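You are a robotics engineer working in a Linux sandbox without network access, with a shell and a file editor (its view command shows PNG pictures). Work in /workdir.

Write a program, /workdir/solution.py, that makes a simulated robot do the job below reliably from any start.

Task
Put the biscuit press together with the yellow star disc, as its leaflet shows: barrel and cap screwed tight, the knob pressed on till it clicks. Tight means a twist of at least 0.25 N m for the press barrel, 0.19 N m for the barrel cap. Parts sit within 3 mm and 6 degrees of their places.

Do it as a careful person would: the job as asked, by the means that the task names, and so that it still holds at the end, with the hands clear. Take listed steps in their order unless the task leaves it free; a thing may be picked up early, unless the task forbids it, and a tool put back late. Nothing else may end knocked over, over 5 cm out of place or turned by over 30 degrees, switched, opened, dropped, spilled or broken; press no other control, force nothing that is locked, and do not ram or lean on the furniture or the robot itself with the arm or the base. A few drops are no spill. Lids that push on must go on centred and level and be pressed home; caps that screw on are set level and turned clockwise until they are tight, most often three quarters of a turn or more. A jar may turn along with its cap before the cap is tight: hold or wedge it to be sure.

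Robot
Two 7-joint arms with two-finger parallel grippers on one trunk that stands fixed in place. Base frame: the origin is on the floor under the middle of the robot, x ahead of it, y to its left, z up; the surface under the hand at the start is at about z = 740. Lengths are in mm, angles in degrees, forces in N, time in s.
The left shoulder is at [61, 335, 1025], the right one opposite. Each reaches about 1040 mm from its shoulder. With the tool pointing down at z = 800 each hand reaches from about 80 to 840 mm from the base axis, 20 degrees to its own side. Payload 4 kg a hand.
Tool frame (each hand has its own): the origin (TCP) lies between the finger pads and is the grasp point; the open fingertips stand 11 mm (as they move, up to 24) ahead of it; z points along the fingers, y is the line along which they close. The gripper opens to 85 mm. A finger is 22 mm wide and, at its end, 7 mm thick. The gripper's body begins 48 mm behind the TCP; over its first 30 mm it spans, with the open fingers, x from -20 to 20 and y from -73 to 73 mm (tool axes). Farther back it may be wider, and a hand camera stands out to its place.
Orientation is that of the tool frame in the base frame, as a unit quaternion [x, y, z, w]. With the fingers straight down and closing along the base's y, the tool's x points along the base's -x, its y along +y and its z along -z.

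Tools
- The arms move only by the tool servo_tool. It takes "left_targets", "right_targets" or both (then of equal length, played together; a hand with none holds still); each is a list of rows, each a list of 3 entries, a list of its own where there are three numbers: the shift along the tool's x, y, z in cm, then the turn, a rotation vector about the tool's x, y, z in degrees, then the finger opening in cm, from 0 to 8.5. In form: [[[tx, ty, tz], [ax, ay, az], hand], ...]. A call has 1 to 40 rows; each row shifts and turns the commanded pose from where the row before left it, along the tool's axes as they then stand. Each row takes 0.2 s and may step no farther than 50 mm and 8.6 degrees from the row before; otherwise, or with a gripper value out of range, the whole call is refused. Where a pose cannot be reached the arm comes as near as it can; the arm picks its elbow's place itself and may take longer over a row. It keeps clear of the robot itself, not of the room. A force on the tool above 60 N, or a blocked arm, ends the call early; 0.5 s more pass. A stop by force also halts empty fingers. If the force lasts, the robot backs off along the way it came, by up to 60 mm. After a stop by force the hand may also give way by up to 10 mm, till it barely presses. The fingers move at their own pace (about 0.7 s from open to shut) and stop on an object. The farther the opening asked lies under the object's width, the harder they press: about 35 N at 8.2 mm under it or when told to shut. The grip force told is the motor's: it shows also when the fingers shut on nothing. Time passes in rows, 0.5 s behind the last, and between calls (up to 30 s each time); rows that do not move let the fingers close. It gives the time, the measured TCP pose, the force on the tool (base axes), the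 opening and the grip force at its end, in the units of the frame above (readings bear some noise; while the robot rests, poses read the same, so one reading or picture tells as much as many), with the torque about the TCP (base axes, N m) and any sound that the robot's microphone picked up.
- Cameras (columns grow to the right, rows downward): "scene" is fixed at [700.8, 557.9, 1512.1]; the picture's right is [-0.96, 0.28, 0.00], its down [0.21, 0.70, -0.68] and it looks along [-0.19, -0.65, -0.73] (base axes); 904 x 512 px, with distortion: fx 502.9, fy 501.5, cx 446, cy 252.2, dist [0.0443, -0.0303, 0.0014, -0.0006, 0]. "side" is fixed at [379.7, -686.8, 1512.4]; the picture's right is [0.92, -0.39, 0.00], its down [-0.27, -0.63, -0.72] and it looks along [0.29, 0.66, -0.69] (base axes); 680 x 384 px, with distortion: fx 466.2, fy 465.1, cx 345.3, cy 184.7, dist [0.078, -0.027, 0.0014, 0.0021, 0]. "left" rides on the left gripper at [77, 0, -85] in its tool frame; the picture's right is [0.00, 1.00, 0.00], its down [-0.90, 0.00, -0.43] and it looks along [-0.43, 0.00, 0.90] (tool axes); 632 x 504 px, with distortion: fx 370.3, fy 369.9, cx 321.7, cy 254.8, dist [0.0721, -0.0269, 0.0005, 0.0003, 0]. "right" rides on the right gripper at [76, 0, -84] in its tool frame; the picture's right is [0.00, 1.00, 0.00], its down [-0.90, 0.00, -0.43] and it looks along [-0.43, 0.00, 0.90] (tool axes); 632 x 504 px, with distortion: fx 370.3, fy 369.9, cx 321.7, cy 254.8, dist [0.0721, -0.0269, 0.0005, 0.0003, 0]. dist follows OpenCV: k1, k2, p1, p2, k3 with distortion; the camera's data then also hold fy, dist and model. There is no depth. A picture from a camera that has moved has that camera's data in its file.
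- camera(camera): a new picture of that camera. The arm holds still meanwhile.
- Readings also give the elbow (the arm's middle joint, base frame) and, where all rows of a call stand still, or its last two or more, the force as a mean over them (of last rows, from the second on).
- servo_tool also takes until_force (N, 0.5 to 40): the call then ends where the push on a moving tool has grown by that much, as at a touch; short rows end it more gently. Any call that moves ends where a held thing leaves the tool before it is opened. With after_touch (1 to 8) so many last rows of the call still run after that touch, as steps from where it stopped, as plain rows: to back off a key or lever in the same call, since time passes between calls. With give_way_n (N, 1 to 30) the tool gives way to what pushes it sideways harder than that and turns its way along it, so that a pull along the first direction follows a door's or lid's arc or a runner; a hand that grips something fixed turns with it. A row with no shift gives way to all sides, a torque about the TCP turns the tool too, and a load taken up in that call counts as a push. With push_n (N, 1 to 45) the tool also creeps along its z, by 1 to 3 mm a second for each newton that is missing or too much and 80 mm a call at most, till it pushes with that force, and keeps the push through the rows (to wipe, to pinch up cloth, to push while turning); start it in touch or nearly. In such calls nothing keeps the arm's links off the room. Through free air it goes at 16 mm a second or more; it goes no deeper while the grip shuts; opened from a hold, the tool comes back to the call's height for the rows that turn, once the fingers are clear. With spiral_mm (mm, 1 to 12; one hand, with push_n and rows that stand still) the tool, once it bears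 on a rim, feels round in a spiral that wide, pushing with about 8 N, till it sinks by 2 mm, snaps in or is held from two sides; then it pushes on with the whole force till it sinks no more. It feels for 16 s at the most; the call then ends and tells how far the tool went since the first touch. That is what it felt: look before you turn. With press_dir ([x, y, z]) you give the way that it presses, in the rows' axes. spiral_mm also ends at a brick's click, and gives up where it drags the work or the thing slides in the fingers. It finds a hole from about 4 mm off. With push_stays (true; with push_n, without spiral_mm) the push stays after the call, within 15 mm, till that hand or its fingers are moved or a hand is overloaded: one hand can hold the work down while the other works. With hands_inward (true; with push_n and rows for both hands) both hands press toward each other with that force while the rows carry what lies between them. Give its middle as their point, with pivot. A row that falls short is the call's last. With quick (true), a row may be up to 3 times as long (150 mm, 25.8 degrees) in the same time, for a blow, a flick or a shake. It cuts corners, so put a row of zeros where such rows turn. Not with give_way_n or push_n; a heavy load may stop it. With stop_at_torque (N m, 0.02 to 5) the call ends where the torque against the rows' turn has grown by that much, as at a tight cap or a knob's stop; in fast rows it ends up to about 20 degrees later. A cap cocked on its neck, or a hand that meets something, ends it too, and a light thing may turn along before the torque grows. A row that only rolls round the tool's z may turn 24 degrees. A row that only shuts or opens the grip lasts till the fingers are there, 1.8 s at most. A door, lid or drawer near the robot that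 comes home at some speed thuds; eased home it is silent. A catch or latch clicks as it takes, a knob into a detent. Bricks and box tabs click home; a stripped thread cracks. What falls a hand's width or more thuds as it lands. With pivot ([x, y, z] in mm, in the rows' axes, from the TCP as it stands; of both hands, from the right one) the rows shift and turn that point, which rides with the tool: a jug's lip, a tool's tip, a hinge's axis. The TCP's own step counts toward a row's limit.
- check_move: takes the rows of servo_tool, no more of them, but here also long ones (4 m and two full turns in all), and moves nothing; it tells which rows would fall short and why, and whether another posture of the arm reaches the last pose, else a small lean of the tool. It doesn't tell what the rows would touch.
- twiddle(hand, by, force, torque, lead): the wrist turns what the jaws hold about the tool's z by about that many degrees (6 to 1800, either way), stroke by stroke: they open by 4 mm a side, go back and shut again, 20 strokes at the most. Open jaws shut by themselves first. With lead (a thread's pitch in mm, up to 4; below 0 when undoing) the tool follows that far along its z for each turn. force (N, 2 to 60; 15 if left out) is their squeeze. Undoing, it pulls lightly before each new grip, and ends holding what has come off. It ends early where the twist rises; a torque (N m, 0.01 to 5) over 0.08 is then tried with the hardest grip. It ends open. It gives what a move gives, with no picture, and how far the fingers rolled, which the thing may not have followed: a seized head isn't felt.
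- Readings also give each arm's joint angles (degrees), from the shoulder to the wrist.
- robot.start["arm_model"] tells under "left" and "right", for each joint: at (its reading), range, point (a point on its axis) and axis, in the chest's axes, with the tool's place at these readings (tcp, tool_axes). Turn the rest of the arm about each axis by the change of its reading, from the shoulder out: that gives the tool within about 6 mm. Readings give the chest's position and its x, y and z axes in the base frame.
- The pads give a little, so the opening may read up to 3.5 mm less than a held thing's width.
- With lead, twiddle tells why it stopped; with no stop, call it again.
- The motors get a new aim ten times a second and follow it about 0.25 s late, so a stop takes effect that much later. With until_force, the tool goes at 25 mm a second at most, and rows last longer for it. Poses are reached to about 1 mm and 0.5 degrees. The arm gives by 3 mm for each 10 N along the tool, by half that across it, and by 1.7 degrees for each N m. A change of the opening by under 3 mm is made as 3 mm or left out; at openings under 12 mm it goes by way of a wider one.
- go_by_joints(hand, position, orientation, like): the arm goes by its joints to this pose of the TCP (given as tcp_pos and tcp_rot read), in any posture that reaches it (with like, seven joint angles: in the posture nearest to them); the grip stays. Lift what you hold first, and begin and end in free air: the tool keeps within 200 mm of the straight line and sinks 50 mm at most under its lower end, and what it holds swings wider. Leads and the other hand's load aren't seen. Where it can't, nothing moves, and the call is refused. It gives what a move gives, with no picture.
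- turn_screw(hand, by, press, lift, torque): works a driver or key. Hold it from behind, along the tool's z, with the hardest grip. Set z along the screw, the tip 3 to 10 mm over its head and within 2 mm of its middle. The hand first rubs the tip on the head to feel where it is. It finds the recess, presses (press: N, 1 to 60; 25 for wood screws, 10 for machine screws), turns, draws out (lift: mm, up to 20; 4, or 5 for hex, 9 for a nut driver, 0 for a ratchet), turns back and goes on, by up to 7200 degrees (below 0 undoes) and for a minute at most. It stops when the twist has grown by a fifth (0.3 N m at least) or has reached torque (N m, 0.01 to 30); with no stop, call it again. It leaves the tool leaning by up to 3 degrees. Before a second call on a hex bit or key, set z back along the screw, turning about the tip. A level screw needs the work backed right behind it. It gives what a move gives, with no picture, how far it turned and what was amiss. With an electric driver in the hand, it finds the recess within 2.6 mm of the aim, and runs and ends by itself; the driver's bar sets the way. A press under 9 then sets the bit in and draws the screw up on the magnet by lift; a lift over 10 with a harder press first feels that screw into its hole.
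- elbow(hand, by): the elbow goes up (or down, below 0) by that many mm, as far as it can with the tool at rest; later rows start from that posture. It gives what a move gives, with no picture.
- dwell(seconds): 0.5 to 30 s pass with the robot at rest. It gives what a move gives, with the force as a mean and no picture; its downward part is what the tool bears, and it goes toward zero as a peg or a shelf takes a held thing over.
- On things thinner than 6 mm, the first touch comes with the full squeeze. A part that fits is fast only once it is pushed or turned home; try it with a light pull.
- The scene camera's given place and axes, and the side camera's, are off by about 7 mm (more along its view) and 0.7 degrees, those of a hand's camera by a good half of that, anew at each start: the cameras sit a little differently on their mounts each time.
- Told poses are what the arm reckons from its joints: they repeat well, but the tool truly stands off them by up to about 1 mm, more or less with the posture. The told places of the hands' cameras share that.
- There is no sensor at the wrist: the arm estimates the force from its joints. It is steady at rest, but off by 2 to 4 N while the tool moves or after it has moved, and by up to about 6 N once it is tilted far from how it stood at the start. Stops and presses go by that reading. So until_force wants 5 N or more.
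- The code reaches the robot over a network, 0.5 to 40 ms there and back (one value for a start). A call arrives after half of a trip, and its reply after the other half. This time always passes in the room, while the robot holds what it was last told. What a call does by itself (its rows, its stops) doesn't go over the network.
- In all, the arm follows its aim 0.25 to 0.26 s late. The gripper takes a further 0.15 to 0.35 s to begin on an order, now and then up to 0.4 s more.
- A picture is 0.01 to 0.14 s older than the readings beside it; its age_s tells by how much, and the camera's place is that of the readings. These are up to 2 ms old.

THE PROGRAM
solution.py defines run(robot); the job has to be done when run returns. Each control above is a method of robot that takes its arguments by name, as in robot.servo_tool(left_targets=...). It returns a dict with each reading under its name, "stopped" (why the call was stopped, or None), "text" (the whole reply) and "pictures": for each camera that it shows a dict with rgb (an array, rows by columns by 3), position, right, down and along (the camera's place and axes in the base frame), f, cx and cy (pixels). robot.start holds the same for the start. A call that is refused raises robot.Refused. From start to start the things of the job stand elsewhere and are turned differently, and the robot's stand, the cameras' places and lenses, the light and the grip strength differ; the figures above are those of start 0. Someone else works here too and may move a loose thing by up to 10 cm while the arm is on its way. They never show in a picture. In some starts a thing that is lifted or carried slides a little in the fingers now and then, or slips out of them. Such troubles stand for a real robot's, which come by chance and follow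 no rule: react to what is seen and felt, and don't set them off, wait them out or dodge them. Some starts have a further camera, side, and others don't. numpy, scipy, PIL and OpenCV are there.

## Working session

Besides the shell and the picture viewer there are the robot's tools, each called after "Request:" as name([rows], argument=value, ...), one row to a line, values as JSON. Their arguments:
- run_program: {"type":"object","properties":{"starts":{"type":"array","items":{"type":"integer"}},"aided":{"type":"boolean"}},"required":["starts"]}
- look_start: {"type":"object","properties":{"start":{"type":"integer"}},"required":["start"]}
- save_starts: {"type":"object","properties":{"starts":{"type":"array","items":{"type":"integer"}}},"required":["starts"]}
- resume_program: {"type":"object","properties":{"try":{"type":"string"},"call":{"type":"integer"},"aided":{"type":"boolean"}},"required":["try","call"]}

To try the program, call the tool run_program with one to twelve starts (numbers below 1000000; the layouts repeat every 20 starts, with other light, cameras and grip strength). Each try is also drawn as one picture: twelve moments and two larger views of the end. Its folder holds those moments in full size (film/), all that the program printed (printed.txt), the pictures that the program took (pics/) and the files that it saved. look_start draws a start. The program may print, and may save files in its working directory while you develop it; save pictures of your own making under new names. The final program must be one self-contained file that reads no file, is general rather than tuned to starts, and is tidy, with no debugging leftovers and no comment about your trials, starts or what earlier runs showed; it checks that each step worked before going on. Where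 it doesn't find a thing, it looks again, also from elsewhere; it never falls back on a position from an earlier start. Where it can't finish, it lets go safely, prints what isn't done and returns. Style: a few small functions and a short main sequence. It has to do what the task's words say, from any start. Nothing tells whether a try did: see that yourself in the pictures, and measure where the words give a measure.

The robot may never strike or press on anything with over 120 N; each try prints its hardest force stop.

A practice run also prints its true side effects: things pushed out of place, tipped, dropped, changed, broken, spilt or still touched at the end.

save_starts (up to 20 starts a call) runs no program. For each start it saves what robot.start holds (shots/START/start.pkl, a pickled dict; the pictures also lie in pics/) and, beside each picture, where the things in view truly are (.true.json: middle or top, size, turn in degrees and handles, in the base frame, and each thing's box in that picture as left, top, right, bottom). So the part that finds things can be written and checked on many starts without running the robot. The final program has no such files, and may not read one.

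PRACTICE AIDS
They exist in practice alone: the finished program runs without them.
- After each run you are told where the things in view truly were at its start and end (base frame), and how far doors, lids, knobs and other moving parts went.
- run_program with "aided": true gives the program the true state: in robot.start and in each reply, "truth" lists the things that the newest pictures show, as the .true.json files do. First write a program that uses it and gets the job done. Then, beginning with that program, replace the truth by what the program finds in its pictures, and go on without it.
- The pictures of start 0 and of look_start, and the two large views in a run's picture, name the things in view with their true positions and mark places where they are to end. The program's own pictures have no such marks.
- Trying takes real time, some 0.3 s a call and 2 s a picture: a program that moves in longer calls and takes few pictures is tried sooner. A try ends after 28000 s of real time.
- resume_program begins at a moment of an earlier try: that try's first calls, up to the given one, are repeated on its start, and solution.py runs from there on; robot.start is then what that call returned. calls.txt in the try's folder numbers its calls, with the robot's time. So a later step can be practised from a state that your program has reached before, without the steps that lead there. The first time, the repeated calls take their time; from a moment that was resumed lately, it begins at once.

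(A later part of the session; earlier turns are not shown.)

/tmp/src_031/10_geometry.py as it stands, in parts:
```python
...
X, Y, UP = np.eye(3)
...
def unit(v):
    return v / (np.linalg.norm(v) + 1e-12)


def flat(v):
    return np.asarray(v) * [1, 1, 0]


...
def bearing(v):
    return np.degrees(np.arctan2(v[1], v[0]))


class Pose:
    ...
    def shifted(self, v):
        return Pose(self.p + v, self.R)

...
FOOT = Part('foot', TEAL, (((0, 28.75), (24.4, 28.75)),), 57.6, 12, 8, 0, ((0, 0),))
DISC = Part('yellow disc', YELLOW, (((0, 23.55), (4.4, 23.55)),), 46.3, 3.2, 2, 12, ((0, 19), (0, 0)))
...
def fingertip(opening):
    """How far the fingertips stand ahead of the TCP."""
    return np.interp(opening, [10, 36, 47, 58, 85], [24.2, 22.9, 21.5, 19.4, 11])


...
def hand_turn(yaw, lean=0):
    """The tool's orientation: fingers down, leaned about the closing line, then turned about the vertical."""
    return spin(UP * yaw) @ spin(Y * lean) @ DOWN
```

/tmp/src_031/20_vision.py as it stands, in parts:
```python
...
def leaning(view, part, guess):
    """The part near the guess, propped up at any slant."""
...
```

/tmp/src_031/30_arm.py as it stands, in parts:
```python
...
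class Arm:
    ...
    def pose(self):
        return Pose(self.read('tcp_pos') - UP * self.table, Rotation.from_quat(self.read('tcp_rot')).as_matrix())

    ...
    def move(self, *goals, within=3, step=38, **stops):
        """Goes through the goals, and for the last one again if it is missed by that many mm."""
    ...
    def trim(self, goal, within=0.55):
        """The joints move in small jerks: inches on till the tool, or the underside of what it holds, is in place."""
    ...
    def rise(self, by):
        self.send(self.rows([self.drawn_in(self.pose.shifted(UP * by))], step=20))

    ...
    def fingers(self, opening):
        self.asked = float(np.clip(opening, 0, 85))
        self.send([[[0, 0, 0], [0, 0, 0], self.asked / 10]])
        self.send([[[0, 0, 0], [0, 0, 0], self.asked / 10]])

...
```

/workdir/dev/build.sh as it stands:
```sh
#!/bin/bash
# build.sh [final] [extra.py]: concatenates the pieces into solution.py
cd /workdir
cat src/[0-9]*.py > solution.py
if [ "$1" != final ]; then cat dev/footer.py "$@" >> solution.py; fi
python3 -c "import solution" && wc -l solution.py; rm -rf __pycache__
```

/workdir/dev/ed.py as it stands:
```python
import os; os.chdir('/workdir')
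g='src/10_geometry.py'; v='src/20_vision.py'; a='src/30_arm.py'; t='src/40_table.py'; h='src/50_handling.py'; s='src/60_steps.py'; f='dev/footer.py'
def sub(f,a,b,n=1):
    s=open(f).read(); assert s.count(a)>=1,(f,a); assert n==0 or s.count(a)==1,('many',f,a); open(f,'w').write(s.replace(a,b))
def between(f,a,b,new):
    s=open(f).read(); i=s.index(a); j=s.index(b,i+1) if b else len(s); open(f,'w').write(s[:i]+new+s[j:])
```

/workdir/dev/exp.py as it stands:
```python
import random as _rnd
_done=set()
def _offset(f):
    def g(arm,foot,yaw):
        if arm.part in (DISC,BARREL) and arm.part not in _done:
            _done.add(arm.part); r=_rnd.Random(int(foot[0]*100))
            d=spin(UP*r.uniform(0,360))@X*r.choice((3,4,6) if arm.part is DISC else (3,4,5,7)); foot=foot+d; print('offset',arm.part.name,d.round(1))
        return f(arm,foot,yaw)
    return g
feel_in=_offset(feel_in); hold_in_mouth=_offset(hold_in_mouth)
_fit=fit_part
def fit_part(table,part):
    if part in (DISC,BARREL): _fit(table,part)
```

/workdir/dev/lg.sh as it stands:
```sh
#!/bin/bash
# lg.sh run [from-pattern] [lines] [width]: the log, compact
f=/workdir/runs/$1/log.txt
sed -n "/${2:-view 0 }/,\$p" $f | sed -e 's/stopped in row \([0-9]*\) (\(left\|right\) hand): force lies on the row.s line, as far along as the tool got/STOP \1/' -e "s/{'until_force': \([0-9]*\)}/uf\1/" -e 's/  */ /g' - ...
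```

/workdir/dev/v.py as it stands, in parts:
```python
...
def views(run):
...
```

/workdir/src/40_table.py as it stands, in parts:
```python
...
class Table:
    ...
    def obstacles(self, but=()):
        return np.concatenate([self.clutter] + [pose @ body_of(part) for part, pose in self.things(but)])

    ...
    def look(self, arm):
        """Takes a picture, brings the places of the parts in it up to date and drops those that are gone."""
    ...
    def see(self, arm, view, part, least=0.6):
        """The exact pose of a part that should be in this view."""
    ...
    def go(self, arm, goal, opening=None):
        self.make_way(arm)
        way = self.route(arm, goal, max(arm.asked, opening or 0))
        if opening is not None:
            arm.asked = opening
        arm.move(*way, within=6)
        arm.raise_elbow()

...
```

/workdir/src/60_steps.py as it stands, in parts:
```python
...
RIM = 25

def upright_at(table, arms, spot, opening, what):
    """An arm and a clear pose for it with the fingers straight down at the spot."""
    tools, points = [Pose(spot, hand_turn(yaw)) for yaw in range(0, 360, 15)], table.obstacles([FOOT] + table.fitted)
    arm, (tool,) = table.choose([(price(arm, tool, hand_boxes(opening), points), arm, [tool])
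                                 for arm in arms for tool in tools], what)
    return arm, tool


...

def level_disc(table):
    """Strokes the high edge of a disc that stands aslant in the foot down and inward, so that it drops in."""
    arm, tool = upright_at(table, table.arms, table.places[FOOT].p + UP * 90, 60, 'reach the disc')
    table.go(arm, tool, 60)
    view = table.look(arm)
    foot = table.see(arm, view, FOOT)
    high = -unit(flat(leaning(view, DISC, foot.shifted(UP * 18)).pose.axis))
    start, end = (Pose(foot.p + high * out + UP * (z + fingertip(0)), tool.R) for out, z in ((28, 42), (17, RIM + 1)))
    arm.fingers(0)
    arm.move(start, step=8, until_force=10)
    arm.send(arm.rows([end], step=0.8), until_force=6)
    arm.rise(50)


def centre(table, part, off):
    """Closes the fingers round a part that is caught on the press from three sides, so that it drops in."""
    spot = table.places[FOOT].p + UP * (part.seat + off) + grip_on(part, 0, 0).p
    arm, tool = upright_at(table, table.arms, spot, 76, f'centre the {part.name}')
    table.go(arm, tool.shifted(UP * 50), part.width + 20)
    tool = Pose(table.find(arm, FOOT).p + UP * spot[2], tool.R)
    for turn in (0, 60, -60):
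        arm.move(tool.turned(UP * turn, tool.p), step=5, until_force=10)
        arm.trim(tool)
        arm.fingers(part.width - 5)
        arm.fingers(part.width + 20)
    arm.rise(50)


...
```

Request:
run_program(starts=[117,118,119,121,122,123], aided=true)

```text
start 117: the program ran to its end; ended at 461 s after 291 calls; force stops 0; side effects: none; picture: runs/032_start117/film.png
truly, at the start (base frame, mm): biscuit press foot middle [715.0, -80.0, 752.0], turned -99.0 degrees; yellow star disc middle [551.0, -277.0, 761.0], turned 59.0 degrees; press plunger middle [620.0, -69.0, 813.0], turned 171.0 degrees; press barrel middle [496.0, -96.0, 763.0], turned -19.0 degrees; barrel cap middle [544.0, 38.0, 750.0], turned -70.0 degrees; plunger knob middle [542.0, 117.0, 754.0], turned -43.0 degrees; pink flower disc middle [485.0, -237.0, 761.0], turned 59.0 degrees; disc rest middle [551.0, -277.0, 749.0], turned 149.0 degrees; green clover disc middle [618.0, -318.0, 761.0], turned 59.0 degrees; pressing block middle [530.0, 385.0, 752.0], turned 90.0 degrees; pressing block middle [620.0, 385.0, 752.0], turned 90.0 degrees; thrust collar middle [705.0, 385.0, 744.0], turned 90.0 degrees; strainer plate middle [540.0, 490.0, 748.0], turned 90.0 degrees; carton leaflet middle [886.0, 180.0, 873.0], turned 90.0 degrees
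truly, at the end (base frame, mm): biscuit press foot middle [403.0, 39.0, 752.0], turned 40.0 degrees; yellow star disc middle [401.0, 39.0, 760.0], turned 117.0 degrees; press plunger middle [620.0, -69.0, 813.0], turned 171.0 degrees; press barrel middle [496.0, -96.0, 763.0], turned -19.0 degrees; barrel cap middle [544.0, 38.0, 750.0], turned -70.0 degrees; plunger knob middle [542.0, 117.0, 754.0], turned -43.0 degrees; green clover disc middle [618.0, -318.0, 761.0], turned 59.0 degrees; disc rest middle [551.0, -277.0, 749.0], turned 149.0 degrees; pink flower disc middle [485.0, -237.0, 761.0], turned 59.0 degrees
offset yellow disc [-6.  -0.2  0. ]
Trouble: the yellow disc was caught 7 mm over its place.
Trouble: the yellow disc was caught 9 mm over its place.
Trouble: the yellow disc was caught 9 mm over its place.
Trouble: the yellow disc was caught 9 mm over its place.
Trouble: the yellow disc was caught 9 mm over its place.
Trouble: the yellow disc was caught 7 mm over its place.
Trouble: the yellow disc was caught 8 mm over its place.
Trouble: the yellow disc was caught 9 mm over its place.
Trouble: the yellow disc was caught 6 mm over its place.
Trouble: the yellow disc was caught 9 mm over its place.
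Not done: yellow disc, barrel, plunger, cap, knob.
t=461 calls=291 views=40 cpu=32

start 118: the program ran to its end; ended at 395 s after 216 calls; force stops 0; side effects: none; picture: runs/032_start118/film.png
truly, at the start (base frame, mm): biscuit press foot middle [638.0, -70.0, 752.0], turned -174.0 degrees; yellow star disc middle [589.0, -243.0, 761.0], turned 83.0 degrees; press plunger middle [460.0, 161.0, 813.0], turned 159.0 degrees; press barrel middle [525.0, -57.0, 763.0], turned -86.0 degrees; barrel cap middle [711.0, 222.0, 750.0], turned -59.0 degrees; plunger knob middle [514.0, 66.0, 754.0], turned -58.0 degrees; pink flower disc middle [511.0, -234.0, 761.0], turned 83.0 degrees; disc rest middle [589.0, -243.0, 749.0], turned 173.0 degrees; green clover disc middle [666.0, -253.0, 761.0], turned 83.0 degrees; pressing block middle [530.0, 385.0, 752.0], turned 90.0 degrees; pressing block middle [620.0, 385.0, 752.0], turned 90.0 degrees; strainer plate middle [540.0, 490.0, 748.0], turned 90.0 degrees; thrust collar middle [705.0, 385.0, 744.0], turned 90.0 degrees; pressing plate middle [660.0, 490.0, 753.0], turned 90.0 degrees; biscuit press leaflet middle [892.0, -260.0, 873.0], turned -90.0 degrees
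truly, at the end (base frame, mm): biscuit press foot middle [405.0, 0.0, 752.0], turned -163.0 degrees; yellow star disc middle [406.0, 0.0, 754.0], turned 130.0 degrees; press plunger middle [460.0, 161.0, 813.0], turned 159.0 degrees; press barrel middle [405.0, 0.0, 814.0], turned 136.0 degrees; barrel cap middle [711.0, 222.0, 750.0], turned -59.0 degrees; plunger knob middle [514.0, 66.0, 754.0], turned -58.0 degrees; strainer plate middle [540.0, 490.0, 748.0], turned 90.0 degrees; pressing block middle [530.0, 385.0, 752.0], turned 90.0 degrees; pressing block middle [620.0, 385.0, 752.0], turned 90.0 degrees; pressing plate middle [660.0, 490.0, 753.0], turned 90.0 degrees; pink flower disc middle [511.0, -234.0, 761.0], turned 83.0 degrees; thrust collar middle [705.0, 385.0, 744.0], turned 90.0 degrees; disc rest middle [589.0, -243.0, 749.0], turned 173.0 degrees; green clover disc middle [666.0, -253.0, 761.0], turned 83.0 degrees
offset yellow disc [-5.8  1.7  0. ]
Trouble: the yellow disc was caught 5 mm over its place.
Trouble: the yellow disc was caught 4 mm over its place.
offset barrel [-3.  -0.3  0. ]
The press is put together.
t=396 calls=216 views=33 cpu=32

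start 119: the program ran to its end; ended at 475 s after 296 calls; force stops 0; side effects: none; picture: runs/032_start119/film.png
truly, at the start (base frame, mm): biscuit press foot middle [582.0, -17.0, 752.0], turned -180.0 degrees; yellow star disc middle [581.0, -220.0, 761.0], turned 122.0 degrees; press plunger middle [552.0, -100.0, 813.0], turned -84.0 degrees; press barrel middle [638.0, 259.0, 763.0], turned 161.0 degrees; barrel cap middle [433.0, -52.0, 750.0], turned 84.0 degrees; plunger knob middle [589.0, 84.0, 754.0], turned -12.0 degrees; pink flower disc middle [515.0, -261.0, 761.0], turned 122.0 degrees; disc rest middle [581.0, -220.0, 749.0], turned -148.0 degrees; green clover disc middle [647.0, -178.0, 761.0], turned 122.0 degrees; biscuit press leaflet middle [869.0, -229.0, 873.0], turned -92.0 degrees
truly, at the end (base frame, mm): biscuit press foot middle [440.0, 101.0, 752.0], turned -160.0 degrees; yellow star disc middle [442.0, 103.0, 760.0], turned -172.0 degrees; press plunger middle [552.0, -100.0, 813.0], turned -84.0 degrees; press barrel middle [638.0, 259.0, 763.0], turned 161.0 degrees; barrel cap middle [433.0, -52.0, 750.0], turned 84.0 degrees; plunger knob middle [589.0, 84.0, 754.0], turned -12.0 degrees; pressing block middle [530.0, 435.0, 752.0], turned 90.0 degrees; strainer plate middle [540.0, 540.0, 748.0], turned 90.0 degrees; pressing block middle [620.0, 435.0, 752.0], turned 90.0 degrees; pressing plate middle [660.0, 540.0, 753.0], turned 90.0 degrees; pink flower disc middle [515.0, -261.0, 761.0], turned 122.0 degrees; thrust collar middle [705.0, 435.0, 744.0], turned 90.0 degrees; disc rest middle [581.0, -220.0, 749.0], turned -148.0 degrees
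offset yellow disc [3.1 2.6 0. ]
Trouble: the yellow disc was caught 10 mm over its place.
Trouble: the yellow disc was caught 8 mm over its place.
Trouble: the yellow disc was caught 9 mm over its place.
Trouble: the yellow disc was caught 7 mm over its place.
Trouble: the yellow disc was caught 9 mm over its place.
Trouble: the yellow disc was caught 9 mm over its place.
Trouble: the yellow disc was caught 9 mm over its place.
Trouble: the yellow disc was caught 9 mm over its place.
Trouble: the yellow disc was caught 7 mm over its place.
Trouble: the yellow disc was caught 6 mm over its place.
Not done: yellow disc, barrel, plunger, cap, knob.
t=475 calls=296 views=40 cpu=32

start 121: the program ran to its end; ended at 456 s after 295 calls; force stops 0; side effects: none; picture: runs/032_start121/film.png
truly, at the start (base frame, mm): biscuit press foot middle [612.0, -165.0, 752.0], turned 78.0 degrees; yellow star disc middle [681.0, -310.0, 761.0], turned 81.0 degrees; press plunger middle [687.0, -221.0, 813.0], turned -102.0 degrees; press barrel middle [437.0, -1.0, 763.0], turned 48.0 degrees; barrel cap middle [617.0, -8.0, 750.0], turned -42.0 degrees; plunger knob middle [763.0, -28.0, 754.0], turned 108.0 degrees; pink flower disc middle [604.0, -298.0, 761.0], turned 81.0 degrees; disc rest middle [681.0, -310.0, 749.0], turned 171.0 degrees; green clover disc middle [758.0, -322.0, 761.0], turned 81.0 degrees; pressing block middle [580.0, 335.0, 752.0], turned 90.0 degrees; pressing block middle [670.0, 335.0, 752.0], turned 90.0 degrees
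truly, at the end (base frame, mm): biscuit press foot middle [519.0, -81.0, 752.0], turned 48.0 degrees; yellow star disc middle [521.0, -78.0, 760.0], turned 121.0 degrees; press plunger middle [687.0, -221.0, 813.0], turned -102.0 degrees; press barrel middle [437.0, -1.0, 763.0], turned 48.0 degrees; barrel cap middle [617.0, -8.0, 750.0], turned -42.0 degrees; plunger knob middle [763.0, -28.0, 754.0], turned 108.0 degrees; strainer plate middle [590.0, 440.0, 748.0], turned 90.0 degrees; pressing block middle [580.0, 335.0, 752.0], turned 90.0 degrees; pink flower disc middle [604.0, -298.0, 761.0], turned 81.0 degrees; pressing plate middle [710.0, 440.0, 753.0], turned 90.0 degrees; pressing block middle [670.0, 335.0, 752.0], turned 90.0 degrees; disc rest middle [681.0, -310.0, 749.0], turned 171.0 degrees; green clover disc middle [758.0, -322.0, 761.0], turned 81.0 degrees; thrust collar middle [755.0, 335.0, 744.0], turned 90.0 degrees
offset yellow disc [0.3 6.  0. ]
Trouble: the yellow disc was caught 11 mm over its place.
Trouble: the yellow disc was caught 9 mm over its place.
Trouble: the yellow disc was caught 10 mm over its place.
Trouble: the yellow disc was caught 11 mm over its place.
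Trouble: the yellow disc was caught 11 mm over its place.
Trouble: the yellow disc was caught 9 mm over its place.
Trouble: the yellow disc was caught 9 mm over its place.
Trouble: the yellow disc was caught 10 mm over its place.
Trouble: the yellow disc was caught 10 mm over its place.
Trouble: the yellow disc was caught 10 mm over its place.
Not done: yellow disc, barrel, plunger, cap, knob.
t=456 calls=295 views=41 cpu=30

start 122: the program ran to its end; ended at 466 s after 291 calls; force stops 0; side effects: none; picture: runs/032_start122/film.png
truly, at the start (base frame, mm): biscuit press foot middle [650.0, 178.0, 752.0], turned -165.0 degrees; yellow star disc middle [588.0, -277.0, 761.0], turned 92.0 degrees; press plunger middle [780.0, -49.0, 813.0], turned -141.0 degrees; press barrel middle [630.0, -71.0, 763.0], turned 177.0 degrees; barrel cap middle [656.0, -180.0, 750.0], turned -167.0 degrees; plunger knob middle [736.0, -206.0, 754.0], turned -171.0 degrees; pink flower disc middle [510.0, -280.0, 761.0], turned 92.0 degrees; pressing block middle [580.0, 335.0, 752.0], turned 90.0 degrees; disc rest middle [588.0, -277.0, 749.0], turned -178.0 degrees; pressing block middle [670.0, 335.0, 752.0], turned 90.0 degrees; strainer plate middle [590.0, 440.0, 748.0], turned 90.0 degrees; green clover disc middle [666.0, -274.0, 761.0], turned 92.0 degrees; pressing plate middle [710.0, 440.0, 753.0], turned 90.0 degrees; thrust collar middle [755.0, 335.0, 744.0], turned 90.0 degrees
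truly, at the end (base frame, mm): biscuit press foot middle [463.0, -4.0, 752.0], turned -155.0 degrees; yellow star disc middle [462.0, -2.0, 760.0], turned -178.0 degrees; press plunger middle [780.0, -49.0, 813.0], turned -141.0 degrees; press barrel middle [630.0, -71.0, 763.0], turned 177.0 degrees; barrel cap middle [656.0, -180.0, 750.0], turned -167.0 degrees; plunger knob middle [736.0, -206.0, 754.0], turned -171.0 degrees; strainer plate middle [590.0, 440.0, 748.0], turned 90.0 degrees; pressing block middle [580.0, 335.0, 752.0], turned 90.0 degrees; pink flower disc middle [510.0, -280.0, 761.0], turned 92.0 degrees; disc rest middle [588.0, -277.0, 749.0], turned -178.0 degrees; pressing plate middle [710.0, 440.0, 753.0], turned 90.0 degrees; pressing block middle [670.0, 335.0, 752.0], turned 90.0 degrees; green clover disc middle [666.0, -274.0, 761.0], turned 92.0 degrees; thrust collar middle [755.0, 335.0, 744.0], turned 90.0 degrees
offset yellow disc [-2.   3.5  0. ]
Trouble: the yellow disc was caught 9 mm over its place.
Trouble: the yellow disc was caught 7 mm over its place.
Trouble: the yellow disc was caught 9 mm over its place.
Trouble: the yellow disc was caught 9 mm over its place.
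Trouble: the yellow disc was caught 6 mm over its place.
Trouble: the yellow disc was caught 9 mm over its place.
Trouble: the yellow disc was caught 8 mm over its place.
Trouble: the yellow disc was caught 9 mm over its place.
Trouble: the yellow disc was caught 6 mm over its place.
Trouble: the yellow disc was caught 9 mm over its place.
Not done: yellow disc, barrel, plunger, cap, knob.
t=466 calls=291 views=41 cpu=37

start 123: the program ran to its end; ended at 467 s after 297 calls; force stops 0; side effects: none; picture: runs/032_start123/film.png
truly, at the start (base frame, mm): biscuit press foot middle [668.0, -209.0, 752.0], turned 10.0 degrees; yellow star disc middle [599.0, -376.0, 761.0], turned 71.0 degrees; press plunger middle [671.0, -125.0, 813.0], turned 48.0 degrees; press barrel middle [637.0, 103.0, 763.0], turned -17.0 degrees; barrel cap middle [756.0, -211.0, 750.0], turned 110.0 degrees; plunger knob middle [519.0, -75.0, 754.0], turned 37.0 degrees; pink flower disc middle [526.0, -350.0, 761.0], turned 71.0 degrees; disc rest middle [599.0, -376.0, 749.0], turned 161.0 degrees; pressing block middle [580.0, 285.0, 752.0], turned 90.0 degrees; green clover disc middle [673.0, -402.0, 761.0], turned 71.0 degrees; pressing block middle [670.0, 285.0, 752.0], turned 90.0 degrees
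truly, at the end (base frame, mm): biscuit press foot middle [420.0, 19.0, 752.0], turned 60.0 degrees; yellow star disc middle [419.0, 22.0, 760.0], turned 171.0 degrees; press plunger middle [671.0, -125.0, 813.0], turned 48.0 degrees; press barrel middle [637.0, 103.0, 763.0], turned -17.0 degrees; barrel cap middle [756.0, -211.0, 750.0], turned 110.0 degrees; plunger knob middle [519.0, -75.0, 754.0], turned 37.0 degrees; pink flower disc middle [526.0, -350.0, 761.0], turned 71.0 degrees; disc rest middle [599.0, -376.0, 749.0], turned 161.0 degrees; green clover disc middle [673.0, -402.0, 761.0], turned 71.0 degrees; pressing block middle [580.0, 285.0, 752.0], turned 90.0 degrees
offset yellow disc [0.1 6.  0. ]
Trouble: the yellow disc was caught 9 mm over its place.
Trouble: the yellow disc was caught 6 mm over its place.
Trouble: the yellow disc was caught 9 mm over its place.
Trouble: the yellow disc was caught 6 mm over its place.
Trouble: the yellow disc was caught 9 mm over its place.
Trouble: the yellow disc was caught 9 mm over its place.
Trouble: the yellow disc was caught 9 mm over its place.
Trouble: the yellow disc was caught 9 mm over its place.
Trouble: the yellow disc was caught 7 mm over its place.
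Trouble: the yellow disc was caught 9 mm over its place.
Not done: yellow disc, barrel, plunger, cap, knob.
t=467 calls=297 views=40 cpu=28
```

```bash
cd /workdir; dev/lg.sh 032_start117 '> level_disc' 44 150 | grep -v -E 'withdraw|place_foot|fit_part'; dev/lg.sh 032_start121 '> level_disc' 9 150;  cd dev; cat > /tmp/q.py <<'E'
import pickle,sys,numpy as np,cv2
tiles=[]
for s in (117,118,119,121,122,123):
    V=pickle.load(open(f'/workdir/runs/{sys.argv[1]}_start{s}/views.pkl','rb'))
    vs=[e for e in V if 'yellow disc' in e['fitted']][:9]
    o=[]
    for e in vs:
        t={x['name']:x for x in e['truth']}
        d,f=t.get('yellow star disc'),t.get('biscuit press foot')
        if d and f: o.append('%s %d'%((np.array(d['centre'])-f['centre']).astype(int).tolist(),d['tilt']))
    print(s,' | '.join(o))
E
python3 /tmp/q.py 032
```

```text
 165.2 c94 > level_disc 
 166.7 c96 . R 2 [404.8 39.4 90.5] yaw -105 lean 0.2 w 59.6 F [0.1, -1.3, -1.3] J [46 40 -1 91 1 49 27] ez 608 
 166.7 c97 view 21 right
 166.7 c97 = see foot [403.8 39.2 0. ] score 0.99 share 1.00 err [0.8 0.2 0.2] true [403.0, 39.0, 752.0] tilt 0 yaw 40.0
 168.7 c98 . R 1 [404.8 39.4 90.5] yaw -105 lean 0.2 w 0.0 F [-0.2, -1.4, -1.4] J [46 40 -1 91 1 49 27] ez 608 
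 169.4 c99 . R 1 [404.8 39.4 90.5] yaw -105 lean 0.2 w 0.0 F [0.0, -1.3, -1.4] J [46 40 -1 91 1 49 27] ez 608 
 171.6 c100 . R 6 uf10 [375.1 43.8 66.5] yaw -105 lean 0.4 w 0.0 F [-0.2, -1.8, -1.4] J [49 40 -1 97 1 43 24] ez 606 
 176.6 c101 . R 27 uf6 [384.4 41.4 56.3] yaw -105 lean 0.3 w 0.0 F [-0.1, -1.3, -0.1] J [48 42 -2 95 1 43 25] ez 597 STOP 22
 177.9 c102 . R 4 [383.9 41.1 105.9] yaw -105 lean 0.3 w 0.0 F [-0.8, -0.1, -0.2] J [47 37 -2 93 1 50 25] ez 620 
 179.0 c103 . R 1 [383.9 41.1 105.9] yaw -105 lean 0.3 w 14.1 F [-0.7, -0.2, 0.0] J [47 37 -2 93 1 50 25] ez 620 
 179.7 c104 . R 1 [383.9 41.1 105.9] yaw -105 lean 0.3 w 14.1 F [-0.7, -0.3, 0.0] J [47 37 -2 93 1 50 25] ez 620 
 181.2 c105 . R 5 [383.9 41.5 170.8] yaw -105 lean 0.3 w 14.1 F [-0.1, -1.3, -0.6] J [47 32 -2 89 1 59 25] ez 641 
 181.2 c105 > feel_top yellow disc
 183.6 c107 . R 9 [404. 38.9 89. ] yaw -45 lean 0.3 w 60.1 F [-0.6, -0.2, -0.5] J [ 37 41 -16 91 14 50 76] ez 602 
 183.6 c108 view 22 right
 183.6 c108 = see foot [404.5 38.8 0. ] score 1.00 share 1.00 err [ 0.5 -0.2 0.2] true [404.0, 39.0, 752.0] tilt 0 yaw 40.0
 185.2 c109 . R 2 [404.5 38.5 74.8] yaw -45 lean 0.1 w 0.0 F [-0.5, -1.1, -0.5] J [ 37 43 -16 92 14 47 76] ez 596 
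 185.9 c110 . R 1 [404.6 38.5 74.9] yaw -45 lean 0.1 w 0.0 F [-0.5, -1.2, -0.2] J [ 37 42 -16 92 14 47 76] ez 596 
 186.7 c111 . R 1 [404.6 38.5 74.9] yaw -45 lean 0.1 w 0.0 F [-0.5, -1.4, -0.4] J [ 37 42 -16 92 14 47 76] ez 596 
 191.2 c112 . R 28 uf6 [404.9 38.9 50.4] yaw -45 lean 0.1 w 0.0 F [0.9, -2.0, 1.4] J [ 37 45 -15 93 15 44 75] ez 584 STOP 20
 192.5 c113 . R 12 uf6 [404.8 39.2 50.3] yaw -45 lean 0.1 w 0.0 F [0.7, -2.5, 1.7] J [ 37 45 -15 93 15 44 75] ez 584 STOP 4
 193.9 c114 . R 4 [404.2 38.8 98.7] yaw -45 lean 0.1 w 0.0 F [0.4, -0.2, -1.1] J [ 36 40 -17 91 14 51 76] ez 606 
 193.9 c114 = feel_top 9.0
 193.9 c114 > level_disc 
 195.3 c116 . R 2 [404.3 38.9 89.5] yaw -45 lean 0.1 w 60.5 F [1.1, -1.0, -0.9] J [ 36 41 -17 91 14 50 76] ez 602 
 195.3 c117 view 23 right
 195.3 c117 = see foot [404.3 39. 0. ] score 1.00 share 1.00 err [0.3 0. 0.2] true [404.0, 39.0, 752.0] tilt 0 yaw 40.0
 197.1 c118 . R 1 [404.3 39. 89.7] yaw -45 lean 0.1 w 0.0 F [1.0, -1.0, -0.8] J [ 36 41 -17 91 14 50 76] ez 602 
 197.8 c119 . R 1 [404.3 39. 89.7] yaw -45 lean 0.1 w 0.0 F [0.9, -1.2, -0.7] J [ 36 41 -17 91 14 50 76] ez 602 
 200.0 c120 . R 6 uf10 [376.6 41.3 66.2] yaw -45 lean 0.1 w 0.0 F [1.1, -1.1, -2.2] J [ 39 42 -16 96 15 44 72] ez 599 
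 204.3 c121 . R 25 uf6 [383.4 41.3 55.9] yaw -45 lean 0.2 w 0.0 F [0.2, -1.8, -1.6] J [ 39 43 -16 95 16 44 73] ez 592 STOP 19
 205.6 c122 . R 4 [382.9 41.5 105.7] yaw -45 lean 0.1 w 0.0 F [0.2, -1.5, -2.0] J [ 38 39 -18 93 14 50 74] ez 614 
 206.7 c123 . R 1 [382.8 41.5 105.7] yaw -45 lean 0.1 w 14.1 F [0.2, -1.4, -2.0] J [ 38 39 -18 93 14 50 74] ez 614 
 207.5 c124 . R 1 [382.8 41.5 105.7] yaw -45 lean 0.1 w 14.1 F [0.2, -1.5, -1.9] J [ 38 39 -18 93 14 50 74] ez 614 
 209.0 c125 . R 5 [382.7 41. 170.7] yaw -45 lean 0.1 w 14.1 F [0.4, -1.8, -2.2] J [ 36 34 -20 89 12 60 76] ez 636 
 209.0 c125 > feel_top yellow disc
 166.6 c97 > level_disc 
 168.1 c99 . R 2 [519.7 -82.7 88.9] yaw -120 lean 0.3 w 60.5 F [-0.7, 0.4, 1.5] J [ 21 43 -12 87 10 52 24] ez 595 
 168.1 c100 view 22 right
 168.1 c100 = see foot [519.7 -82.3 0. ] score 0.99 share 1.00 err [ 0.7 -0.3 0.2] true [519.0, -82.0, 752.0] tilt 0 yaw 49.0
 169.9 c101 . R 1 [519.8 -82.6 89.3] yaw -120 lean 0.3 w 0.0 F [-0.7, 0.4, 1.5] J [ 21 43 -12 87 10 52 24] ez 595 
 170.6 c102 . R 1 [519.8 -82.6 89.3] yaw -120 lean 0.3 w 0.0 F [-0.6, 0.4, 1.5] J [ 21 43 -12 87 10 52 24] ez 595 
 172.7 c103 . R 6 uf10 [527.8 -55. 66.1] yaw -120 lean 0.2 w 0.0 F [-0.7, -0.8, -0.1] J [ 24 46 -11 84 11 50 21] ez 575 
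 176.8 c104 . R 26 uf6 [526.6 -60.6 57.5] yaw -120 lean 0.3 w 0.0 F [-1.2, -0.2, 2.0] J [ 23 47 -11 85 11 48 22] ez 573 STOP 18
 178.1 c105 . R 4 [526.9 -60.5 107.7] yaw -120 lean 0.1 w 0.0 F [-0.6, -0.3, -0.2] J [ 23 43 -12 83 10 55 22] ez 595 
117 [-3, 0, 8] 31 | [-4, 0, 8] 31 | [-3, 0, 8] 27 | [-3, 0, 8] 26 | [-3, 0, 8] 25 | [-2, 0, 8] 24 | [-2, 0, 8] 24 | [-2, 0, 8] 24 | [-2, 0, 8] 24
118 [-2, 0, 7] 15 | [-1, 0, 7] 13 | [-1, 0, 7] 13 | [-1, 0, 5] 8 | [-1, 0, 5] 8 | [-1, 1, 2] 0 | [-1, 1, 2] 0 | [-1, 1, 2] 0 | [0, 0, 2] 0
119 [2, 2, 8] 26 | [1, 2, 8] 24 | [1, 2, 8] 24 | [1, 2, 8] 24 | [1, 2, 8] 24 | [1, 2, 8] 24 | [1, 2, 8] 24 | [1, 2, 8] 24 | [1, 2, 8] 23
121 [1, 4, 9] 45 | [1, 3, 8] 31 | [1, 3, 8] 31 | [1, 3, 8] 31 | [1, 3, 8] 30 | [1, 3, 8] 30 | [1, 3, 8] 29 | [1, 3, 8] 29 | [1, 3, 8] 28
122 [-2, 2, 8] 25 | [-2, 2, 8] 25 | [-2, 2, 8] 25 | [-2, 2, 8] 25 | [-1, 2, 8] 24 | [-1, 2, 8] 24 | [-1, 2, 8] 24 | [-1, 2, 8] 24 | [-1, 2, 8] 24
123 [0, 4, 10] 50 | [-1, 2, 8] 25 | [-1, 2, 8] 24 | [-1, 2, 8] 25 | [-1, 2, 8] 24 | [-1, 2, 8] 24 | [-1, 2, 8] 23 | [-1, 2, 8] 24 | [-1, 2, 8] 24
```

```bash
cd /workdir/dev; python3 - <<'E'
from ed import *
between(s,'def level_disc(','def centre(','''def level_disc(table):
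    """Pinches a disc that stands aslant in the foot just over the rim, and lifts its low edge onto the ledge."""
    arm, tool = upright_at(table, table.arms, table.places[FOOT].p + UP * 90, 60, 'look at the disc')
    table.go(arm, tool, 62)
    view = table.look(arm)
    foot = table.see(arm, view, FOOT)
    low = flat(leaning(view, DISC, foot.shifted(UP * 18)).pose.axis)
    spot = foot.p - unit(low) * 10 + UP * (RIM + fingertip(44))
    arm, tool = upright_at(table, [arm], spot, 62, 'reach the disc', bearing(low) + np.array([0, 180]))
    table.go(arm, tool.shifted(UP * 20))
    arm.move(tool, step=5, until_force=10)
    arm.trim(tool)
    arm.fingers(30)
    lifted = tool.shifted(UP * max(24 * np.linalg.norm(low) - 4, 1))
    arm.move(lifted, lifted.shifted(unit(low) * 4), step=2)
    arm.fingers(62)
    arm.rise(50)


''')
sub(s,'''def upright_at(table, arms, spot, opening, what):''','''def upright_at(table, arms, spot, opening, what, yaws=range(0, 360, 15)):''')
sub(s,'''hand_turn(yaw)) for yaw in range(0, 360, 15)], table.obstacles([FOOT] + table.fitted)''','''hand_turn(yaw)) for yaw in yaws], table.obstacles([FOOT] + table.fitted)''')
E
cd ..; dev/build.sh dev/exp.py
```

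```text
1468 solution.py
```

Request:
run_program(starts=[117,119,121,123], aided=true)

```text
start 117: the program ran to its end; ended at 475 s after 340 calls; force stops 0; side effects: none; picture: runs/033_start117/film.png
truly, at the start (base frame, mm): biscuit press foot middle [715.0, -80.0, 752.0], turned -99.0 degrees; yellow star disc middle [551.0, -277.0, 761.0], turned 59.0 degrees; press plunger middle [620.0, -69.0, 813.0], turned 171.0 degrees; press barrel middle [496.0, -96.0, 763.0], turned -19.0 degrees; barrel cap middle [544.0, 38.0, 750.0], turned -70.0 degrees; plunger knob middle [542.0, 117.0, 754.0], turned -43.0 degrees; pink flower disc middle [485.0, -237.0, 761.0], turned 59.0 degrees; disc rest middle [551.0, -277.0, 749.0], turned 149.0 degrees; green clover disc middle [618.0, -318.0, 761.0], turned 59.0 degrees; pressing block middle [530.0, 385.0, 752.0], turned 90.0 degrees; pressing block middle [620.0, 385.0, 752.0], turned 90.0 degrees; thrust collar middle [705.0, 385.0, 744.0], turned 90.0 degrees; strainer plate middle [540.0, 490.0, 748.0], turned 90.0 degrees; carton leaflet middle [886.0, 180.0, 873.0], turned 90.0 degrees
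truly, at the end (base frame, mm): biscuit press foot middle [415.0, 36.0, 752.0], turned 37.0 degrees; yellow star disc middle [415.0, 39.0, 760.0], turned 108.0 degrees; press plunger middle [620.0, -69.0, 813.0], turned 171.0 degrees; press barrel middle [496.0, -96.0, 763.0], turned -19.0 degrees; barrel cap middle [544.0, 38.0, 750.0], turned -70.0 degrees; plunger knob middle [542.0, 117.0, 754.0], turned -43.0 degrees; green clover disc middle [618.0, -318.0, 761.0], turned 59.0 degrees; disc rest middle [551.0, -277.0, 749.0], turned 149.0 degrees; pink flower disc middle [485.0, -237.0, 761.0], turned 59.0 degrees
offset yellow disc [-2.4  3.2  0. ]
Trouble: the yellow disc was caught 10 mm over its place.
Trouble: the right arm was stopped: stopped in row 6 (right hand): the held thing left the tool; the commanded pose is now the measured one.
Trouble: the yellow disc was caught 8 mm over its place.
Trouble: the yellow disc was caught 9 mm over its place.
Trouble: the yellow disc was caught 9 mm over its place.
Trouble: the right arm was stopped: stopped in row 3 (right hand): the held thing left the tool; the commanded pose is now the measured one.
Trouble: the yellow disc was caught 9 mm over its place.
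Trouble: the yellow disc was caught 9 mm over its place.
Trouble: the yellow disc was caught 9 mm over its place.
Trouble: the yellow disc was caught 8 mm over its place.
Not done: yellow disc, barrel, plunger, cap, knob.
t=475 calls=340 views=40 cpu=28

start 119: the program ran to its end; ended at 462 s after 332 calls; force stops 0; side effects: none; picture: runs/033_start119/film.png
truly, at the start (base frame, mm): biscuit press foot middle [582.0, -17.0, 752.0], turned -180.0 degrees; yellow star disc middle [581.0, -220.0, 761.0], turned 122.0 degrees; press plunger middle [552.0, -100.0, 813.0], turned -84.0 degrees; press barrel middle [638.0, 259.0, 763.0], turned 161.0 degrees; barrel cap middle [433.0, -52.0, 750.0], turned 84.0 degrees; plunger knob middle [589.0, 84.0, 754.0], turned -12.0 degrees; pink flower disc middle [515.0, -261.0, 761.0], turned 122.0 degrees; disc rest middle [581.0, -220.0, 749.0], turned -148.0 degrees; green clover disc middle [647.0, -178.0, 761.0], turned 122.0 degrees; biscuit press leaflet middle [869.0, -229.0, 873.0], turned -92.0 degrees
truly, at the end (base frame, mm): biscuit press foot middle [457.0, 102.0, 752.0], turned -173.0 degrees; yellow star disc middle [457.0, 104.0, 760.0], turned 165.0 degrees; press plunger middle [552.0, -100.0, 813.0], turned -84.0 degrees; press barrel middle [638.0, 259.0, 763.0], turned 161.0 degrees; barrel cap middle [433.0, -52.0, 750.0], turned 84.0 degrees; plunger knob middle [589.0, 84.0, 754.0], turned -12.0 degrees; pressing block middle [530.0, 435.0, 752.0], turned 90.0 degrees; strainer plate middle [540.0, 540.0, 748.0], turned 90.0 degrees; pressing block middle [620.0, 435.0, 752.0], turned 90.0 degrees; pressing plate middle [660.0, 540.0, 753.0], turned 90.0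 degrees; pink flower disc middle [515.0, -261.0, 761.0], turned 122.0 degrees; thrust collar middle [705.0, 435.0, 744.0], turned 90.0 degrees; disc rest middle [581.0, -220.0, 749.0], turned -148.0 degrees
offset yellow disc [-1.4  2.7  0. ]
Trouble: the right arm was stopped: stopped in row 5 (right hand): the held thing left the tool; the commanded pose is now the measured one.
Trouble: the yellow disc was caught 9 mm over its place.
Trouble: the yellow disc was caught 9 mm over its place.
Trouble: the yellow disc was caught 8 mm over its place.
Trouble: the yellow disc was caught 8 mm over its place.
Trouble: the yellow disc was caught 8 mm over its place.
Trouble: the yellow disc was caught 8 mm over its place.
Trouble: the yellow disc was caught 8 mm over its place.
Trouble: the yellow disc was caught 8 mm over its place.
Trouble: the yellow disc was caught 8 mm over its place.
Not done: yellow disc, barrel, plunger, cap, knob.
t=462 calls=332 views=40 cpu=25

start 121: the program ran to its end; ended at 472 s after 340 calls; force stops 0; side effects: none; picture: runs/033_start121/film.png
truly, at the start (base frame, mm): biscuit press foot middle [612.0, -165.0, 752.0], turned 78.0 degrees; yellow star disc middle [681.0, -310.0, 761.0], turned 81.0 degrees; press plunger middle [687.0, -221.0, 813.0], turned -102.0 degrees; press barrel middle [437.0, -1.0, 763.0], turned 48.0 degrees; barrel cap middle [617.0, -8.0, 750.0], turned -42.0 degrees; plunger knob middle [763.0, -28.0, 754.0], turned 108.0 degrees; pink flower disc middle [604.0, -298.0, 761.0], turned 81.0 degrees; disc rest middle [681.0, -310.0, 749.0], turned 171.0 degrees; green clover disc middle [758.0, -322.0, 761.0], turned 81.0 degrees; pressing block middle [580.0, 335.0, 752.0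], turned 90.0 degrees; pressing block middle [670.0, 335.0, 752.0], turned 90.0 degrees
truly, at the end (base frame, mm): biscuit press foot middle [534.0, -49.0, 752.0], turned 46.0 degrees; yellow star disc middle [535.0, -50.0, 760.0], turned 113.0 degrees; press plunger middle [687.0, -221.0, 813.0], turned -102.0 degrees; press barrel middle [437.0, -1.0, 763.0], turned 48.0 degrees; barrel cap middle [617.0, -8.0, 750.0], turned -42.0 degrees; plunger knob middle [763.0, -28.0, 754.0], turned 108.0 degrees; strainer plate middle [590.0, 440.0, 748.0], turned 90.0 degrees; pressing block middle [580.0, 335.0, 752.0], turned 90.0 degrees; pink flower disc middle [604.0, -298.0, 761.0], turned 81.0 degrees; pressing plate middle [710.0, 440.0, 753.0], turned 90.0 degrees; pressing block middle [670.0, 335.0, 752.0], turned 90.0 degrees; disc rest middle [681.0, -310.0, 749.0], turned 171.0 degrees; green clover disc middle [758.0, -322.0, 761.0], turned 81.0 degrees; thrust collar middle [755.0, 335.0, 744.0], turned 90.0 degrees
offset yellow disc [ 1.1 -3.9  0. ]
Trouble: the yellow disc was caught 7 mm over its place.
Trouble: the yellow disc was caught 7 mm over its place.
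Trouble: the yellow disc was caught 7 mm over its place.
Trouble: the yellow disc was caught 6 mm over its place.
Trouble: the yellow disc was caught 7 mm over its place.
Trouble: the yellow disc was caught 7 mm over its place.
Trouble: the yellow disc was caught 7 mm over its place.
Trouble: the yellow disc was caught 6 mm over its place.
Trouble: the yellow disc was caught 7 mm over its place.
Trouble: the yellow disc was caught 7 mm over its place.
Not done: yellow disc, barrel, plunger, cap, knob.
t=472 calls=340 views=41 cpu=27

start 123: the program ran to its end; ended at 481 s after 348 calls; force stops 0; side effects: none; picture: runs/033_start123/film.png
truly, at the start (base frame, mm): biscuit press foot middle [668.0, -209.0, 752.0], turned 10.0 degrees; yellow star disc middle [599.0, -376.0, 761.0], turned 71.0 degrees; press plunger middle [671.0, -125.0, 813.0], turned 48.0 degrees; press barrel middle [637.0, 103.0, 763.0], turned -17.0 degrees; barrel cap middle [756.0, -211.0, 750.0], turned 110.0 degrees; plunger knob middle [519.0, -75.0, 754.0], turned 37.0 degrees; pink flower disc middle [526.0, -350.0, 761.0], turned 71.0 degrees; disc rest middle [599.0, -376.0, 749.0], turned 161.0 degrees; pressing block middle [580.0, 285.0, 752.0], turned 90.0 degrees; green clover disc middle [673.0, -402.0, 761.0], turned 71.0 degrees; pressing block middle [670.0, 285.0, 752.0], turned 90.0 degrees
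truly, at the end (base frame, mm): biscuit press foot middle [437.0, 42.0, 752.0], turned 68.0 degrees; yellow star disc middle [438.0, 39.0, 760.0], turned 177.0 degrees; press plunger middle [671.0, -125.0, 813.0], turned 48.0 degrees; press barrel middle [637.0, 103.0, 763.0], turned -17.0 degrees; barrel cap middle [756.0, -211.0, 750.0], turned 110.0 degrees; plunger knob middle [519.0, -75.0, 754.0], turned 37.0 degrees; pink flower disc middle [526.0, -350.0, 761.0], turned 71.0 degrees; disc rest middle [599.0, -376.0, 749.0], turned 161.0 degrees; green clover disc middle [673.0, -402.0, 761.0], turned 71.0 degrees; pressing block middle [580.0, 285.0, 752.0], turned 90.0 degrees
offset yellow disc [-1.5 -5.8  0. ]
Trouble: the yellow disc was caught 10 mm over its place.
Trouble: the yellow disc was caught 10 mm over its place.
Trouble: the yellow disc was caught 8 mm over its place.
Trouble: the yellow disc was caught 8 mm over its place.
Trouble: the yellow disc was caught 6 mm over its place.
Trouble: the yellow disc was caught 6 mm over its place.
Trouble: the yellow disc was caught 6 mm over its place.
Trouble: the yellow disc was caught 6 mm over its place.
Trouble: the yellow disc was caught 6 mm over its place.
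Trouble: the yellow disc was caught 6 mm over its place.
Not done: yellow disc, barrel, plunger, cap, knob.
t=481 calls=348 views=40 cpu=24
```

```bash
cd /workdir; python3 /tmp/q.py 033 2>/dev/null; sed -i 's/(117,118,119,121,122,123)/(117,119,121,123)/' /tmp/q.py; python3 /tmp/q.py 033; for s in 117 119 121 123; do echo $s; awk '/> level_disc/{n++;f=1} /> withdraw/{f=0} f&&n<=3' runs/033_start$s/log.txt | grep ' servo' | awk '{print}' | sed -e 's/  */ /g' -e 's/ J .*ez [0-9]*//' | grep -v 'w 6[0-9]' | cut -c1-140; done
```

```text
117 [-1, 3, 8] 30 | [-1, 3, 8] 28 | [-1, 3, 8] 25 | [-1, 3, 8] 25 | [0, 3, 8] 24 | [-1, 3, 8] 24 | [0, 2, 8] 24 | [0, 2, 8] 24 | [-1, 2, 8] 23
117 [-1, 3, 8] 30 | [-1, 3, 8] 28 | [-1, 3, 8] 25 | [-1, 3, 8] 25 | [0, 3, 8] 24 | [-1, 3, 8] 24 | [0, 2, 8] 24 | [0, 2, 8] 24 | [-1, 2, 8] 23
119 [-1, 3, 8] 25 | [-1, 3, 8] 25 | [-1, 2, 8] 24 | [-1, 2, 8] 24 | [-1, 2, 8] 25 | [-1, 2, 8] 25 | [0, 2, 8] 24 | [0, 2, 8] 24 | [0, 2, 8] 22
121 [2, -1, 8] 21 | [2, -1, 8] 20 | [2, -1, 8] 19 | [2, -2, 8] 19 | [2, -1, 8] 18 | [2, -1, 8] 18 | [1, -1, 8] 19 | [1, -1, 8] 19 | [2, -1, 8] 19
123 [-1, -3, 8] 33 | [-1, -3, 8] 31 | [-1, -3, 8] 27 | [-1, -3, 8] 28 | [0, -3, 8] 29 | [0, -3, 8] 29 | [0, -3, 8] 28 | [0, -3, 8] 29 | [0, -3, 8] 24
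117
 170.7 c104 . R servo 1 [401.1 50.3 51.7] yaw -71 lean 0.5 w 29.9 F [-1.5, -2.2, 7.6] 
 171.4 c105 . R servo 1 [401.2 50.3 51.6] yaw -71 lean 0.5 w 29.9 F [-1.3, -2.2, 7.3] 
 173.1 c106 . R servo 6 [402.2 47.2 51.9] yaw -71 lean 0.2 w 29.9 F [-0.7, 1.9, 4.1] 
 203.0 c129 . R servo 1 [403.8 50.9 51.8] yaw 104 lean 0.5 w 27.5 F [0.7, -1.7, 4.3] 
 203.7 c130 . R servo 1 [403.8 50.9 51.8] yaw 104 lean 0.5 w 27.5 F [0.6, -1.6, 4.2] 
 206.0 c131 . R servo 6 [402.6 46.7 51.9] yaw 104 lean 0.1 w 30.4 F [0.5, -2.1, -1.5] stopped in row 6 (right hand): the held thing left the
 230.6 c150 . R servo 1 [405.9 50.6 51.1] yaw -83 lean 0.2 w 30.4 F [1.0, -1.2, 5.8] 
 231.3 c151 . R servo 1 [405.8 50.6 51. ] yaw -83 lean 0.2 w 30.4 F [0.8, -1.1, 5.4] 
 233.1 c152 . R servo 6 [404.6 46.4 51.4] yaw -83 lean 0.4 w 30.4 F [0.6, 1.8, 2.3] 
119
 158.8 c101 . R servo 1 [435.8 112.4 51.6] yaw -70 lean 0.6 w 28.5 F [-2.5, -1.6, 7.4] 
 159.6 c102 . R servo 1 [436. 112.5 51.5] yaw -70 lean 0.3 w 26.9 F [-1.7, -1.4, 7.0] 
 161.6 c103 . R servo 5 [436.6 108.4 51. ] yaw -70 lean 0.4 w 30.4 F [-0.2, 1.3, 1.4] stopped in row 5 (right hand): the held thing left the
 188.4 c124 . R servo 1 [437.8 113.4 51.5] yaw 109 lean 0.3 w 29.6 F [0.2, -2.5, 2.6] stopped in row 1 (right hand): the held thing left the
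 189.1 c125 . R servo 1 [437.8 113.4 51.6] yaw 109 lean 0.3 w 29.6 F [0.2, -2.8, 2.7] 
 190.9 c126 . R servo 6 [437.5 107.8 51.8] yaw 109 lean 0.3 w 29.6 F [0.5, 0.1, -1.0] 
 224.1 c152 . R servo 1 [438.9 112.3 51.9] yaw -72 lean 0.3 w 26.9 F [-1.5, -1.2, 0.6] stopped in row 1 (right hand): the held thing left th
 224.8 c153 . R servo 1 [438.9 112.3 51.8] yaw -72 lean 0.3 w 26.9 F [-1.5, -1.3, 0.8] 
 226.8 c154 . R servo 5 [439.3 106.5 51.4] yaw -72 lean 0.3 w 30.1 F [-2.1, -1.9, -0.5] 
121
 169.4 c103 . R servo 1 [528.8 -87.6 49.7] yaw 147 lean 0.3 w 30.2 F [-2.0, -1.1, 5.8] 
 170.1 c104 . R servo 1 [528.8 -87.6 49.7] yaw 147 lean 0.3 w 30.2 F [-2.0, -1.0, 5.8] 
 171.6 c105 . R servo 5 [526.4 -86.4 49.9] yaw 147 lean 0.2 w 30.2 F [1.1, -1.6, 4.5] 
 202.8 c128 . R servo 1 [531.5 -84.8 49.5] yaw -30 lean 0.1 w 30.2 F [-1.7, -1.8, 6.4] 
 203.6 c129 . R servo 1 [531.5 -84.7 49.4] yaw -30 lean 0.1 w 30.2 F [-1.7, -1.8, 6.4] 
 205.1 c130 . R servo 5 [528.1 -82.2 49.6] yaw -29 lean 0.0 w 30.2 F [0.6, -2.3, 5.1] 
 235.2 c153 . R servo 1 [532.7 -80.6 49.5] yaw 153 lean 0.4 w 29.9 F [-2.2, -1.4, 6.0] 
 235.9 c154 . R servo 1 [532.8 -80.6 49.5] yaw 153 lean 0.4 w 29.9 F [-2.1, -1.4, 6.0] 
 237.4 c155 . R servo 5 [530. -79. 49.7] yaw 154 lean 0.1 w 29.9 F [0.4, -2.2, 3.6] 
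123
 164.5 c102 . R servo 1 [418.3 9.3 53.2] yaw -112 lean 0.6 w 27.5 F [-1.2, -0.3, 11.5] 
 165.2 c103 . R servo 1 [418.3 9.2 53.1] yaw -112 lean 0.6 w 27.5 F [-1.0, -0.3, 10.5] 
 167.0 c104 . R servo 6 [418.6 9.3 52. ] yaw -112 lean 0.6 w 27.3 F [-0.9, -4.7, 12.4] 
 168.1 c105 . R servo 3 [418.8 9.9 51.7] yaw -112 lean 0.1 w 27.5 F [0.9, -10.2, 15.8] 
 197.3 c130 . R servo 1 [425.5 14.8 48.4] yaw -33 lean 0.3 w 30.0 F [-1.9, -0.7, 4.3] 
 198.0 c131 . R servo 1 [425.5 14.8 48.4] yaw -33 lean 0.4 w 30.0 F [-1.8, -0.6, 4.4] 
 200.3 c132 . R servo 9 [422.8 18. 55.4] yaw -33 lean 0.2 w 29.6 F [0.9, 0.5, 1.0] 
 232.1 c155 . R servo 1 [423.9 19.4 52.6] yaw 92 lean 0.5 w 28.3 F [-2.7, -0.7, 9.1] 
 232.8 c156 . R servo 1 [423.9 19.4 52.5] yaw 92 lean 0.5 w 28.3 F [-2.7, -0.7, 8.9] 
 234.3 c157 . R servo 5 [424.3 19.9 52.7] yaw 92 lean 0.4 w 27.5 F [-0.6, -4.9, 10.3] 
 235.5 c158 . R servo 3 [424. 21.7 52.9] yaw 92 lean 0.3 w 27.5 F [1.4, -4.8, 7.6] 
```

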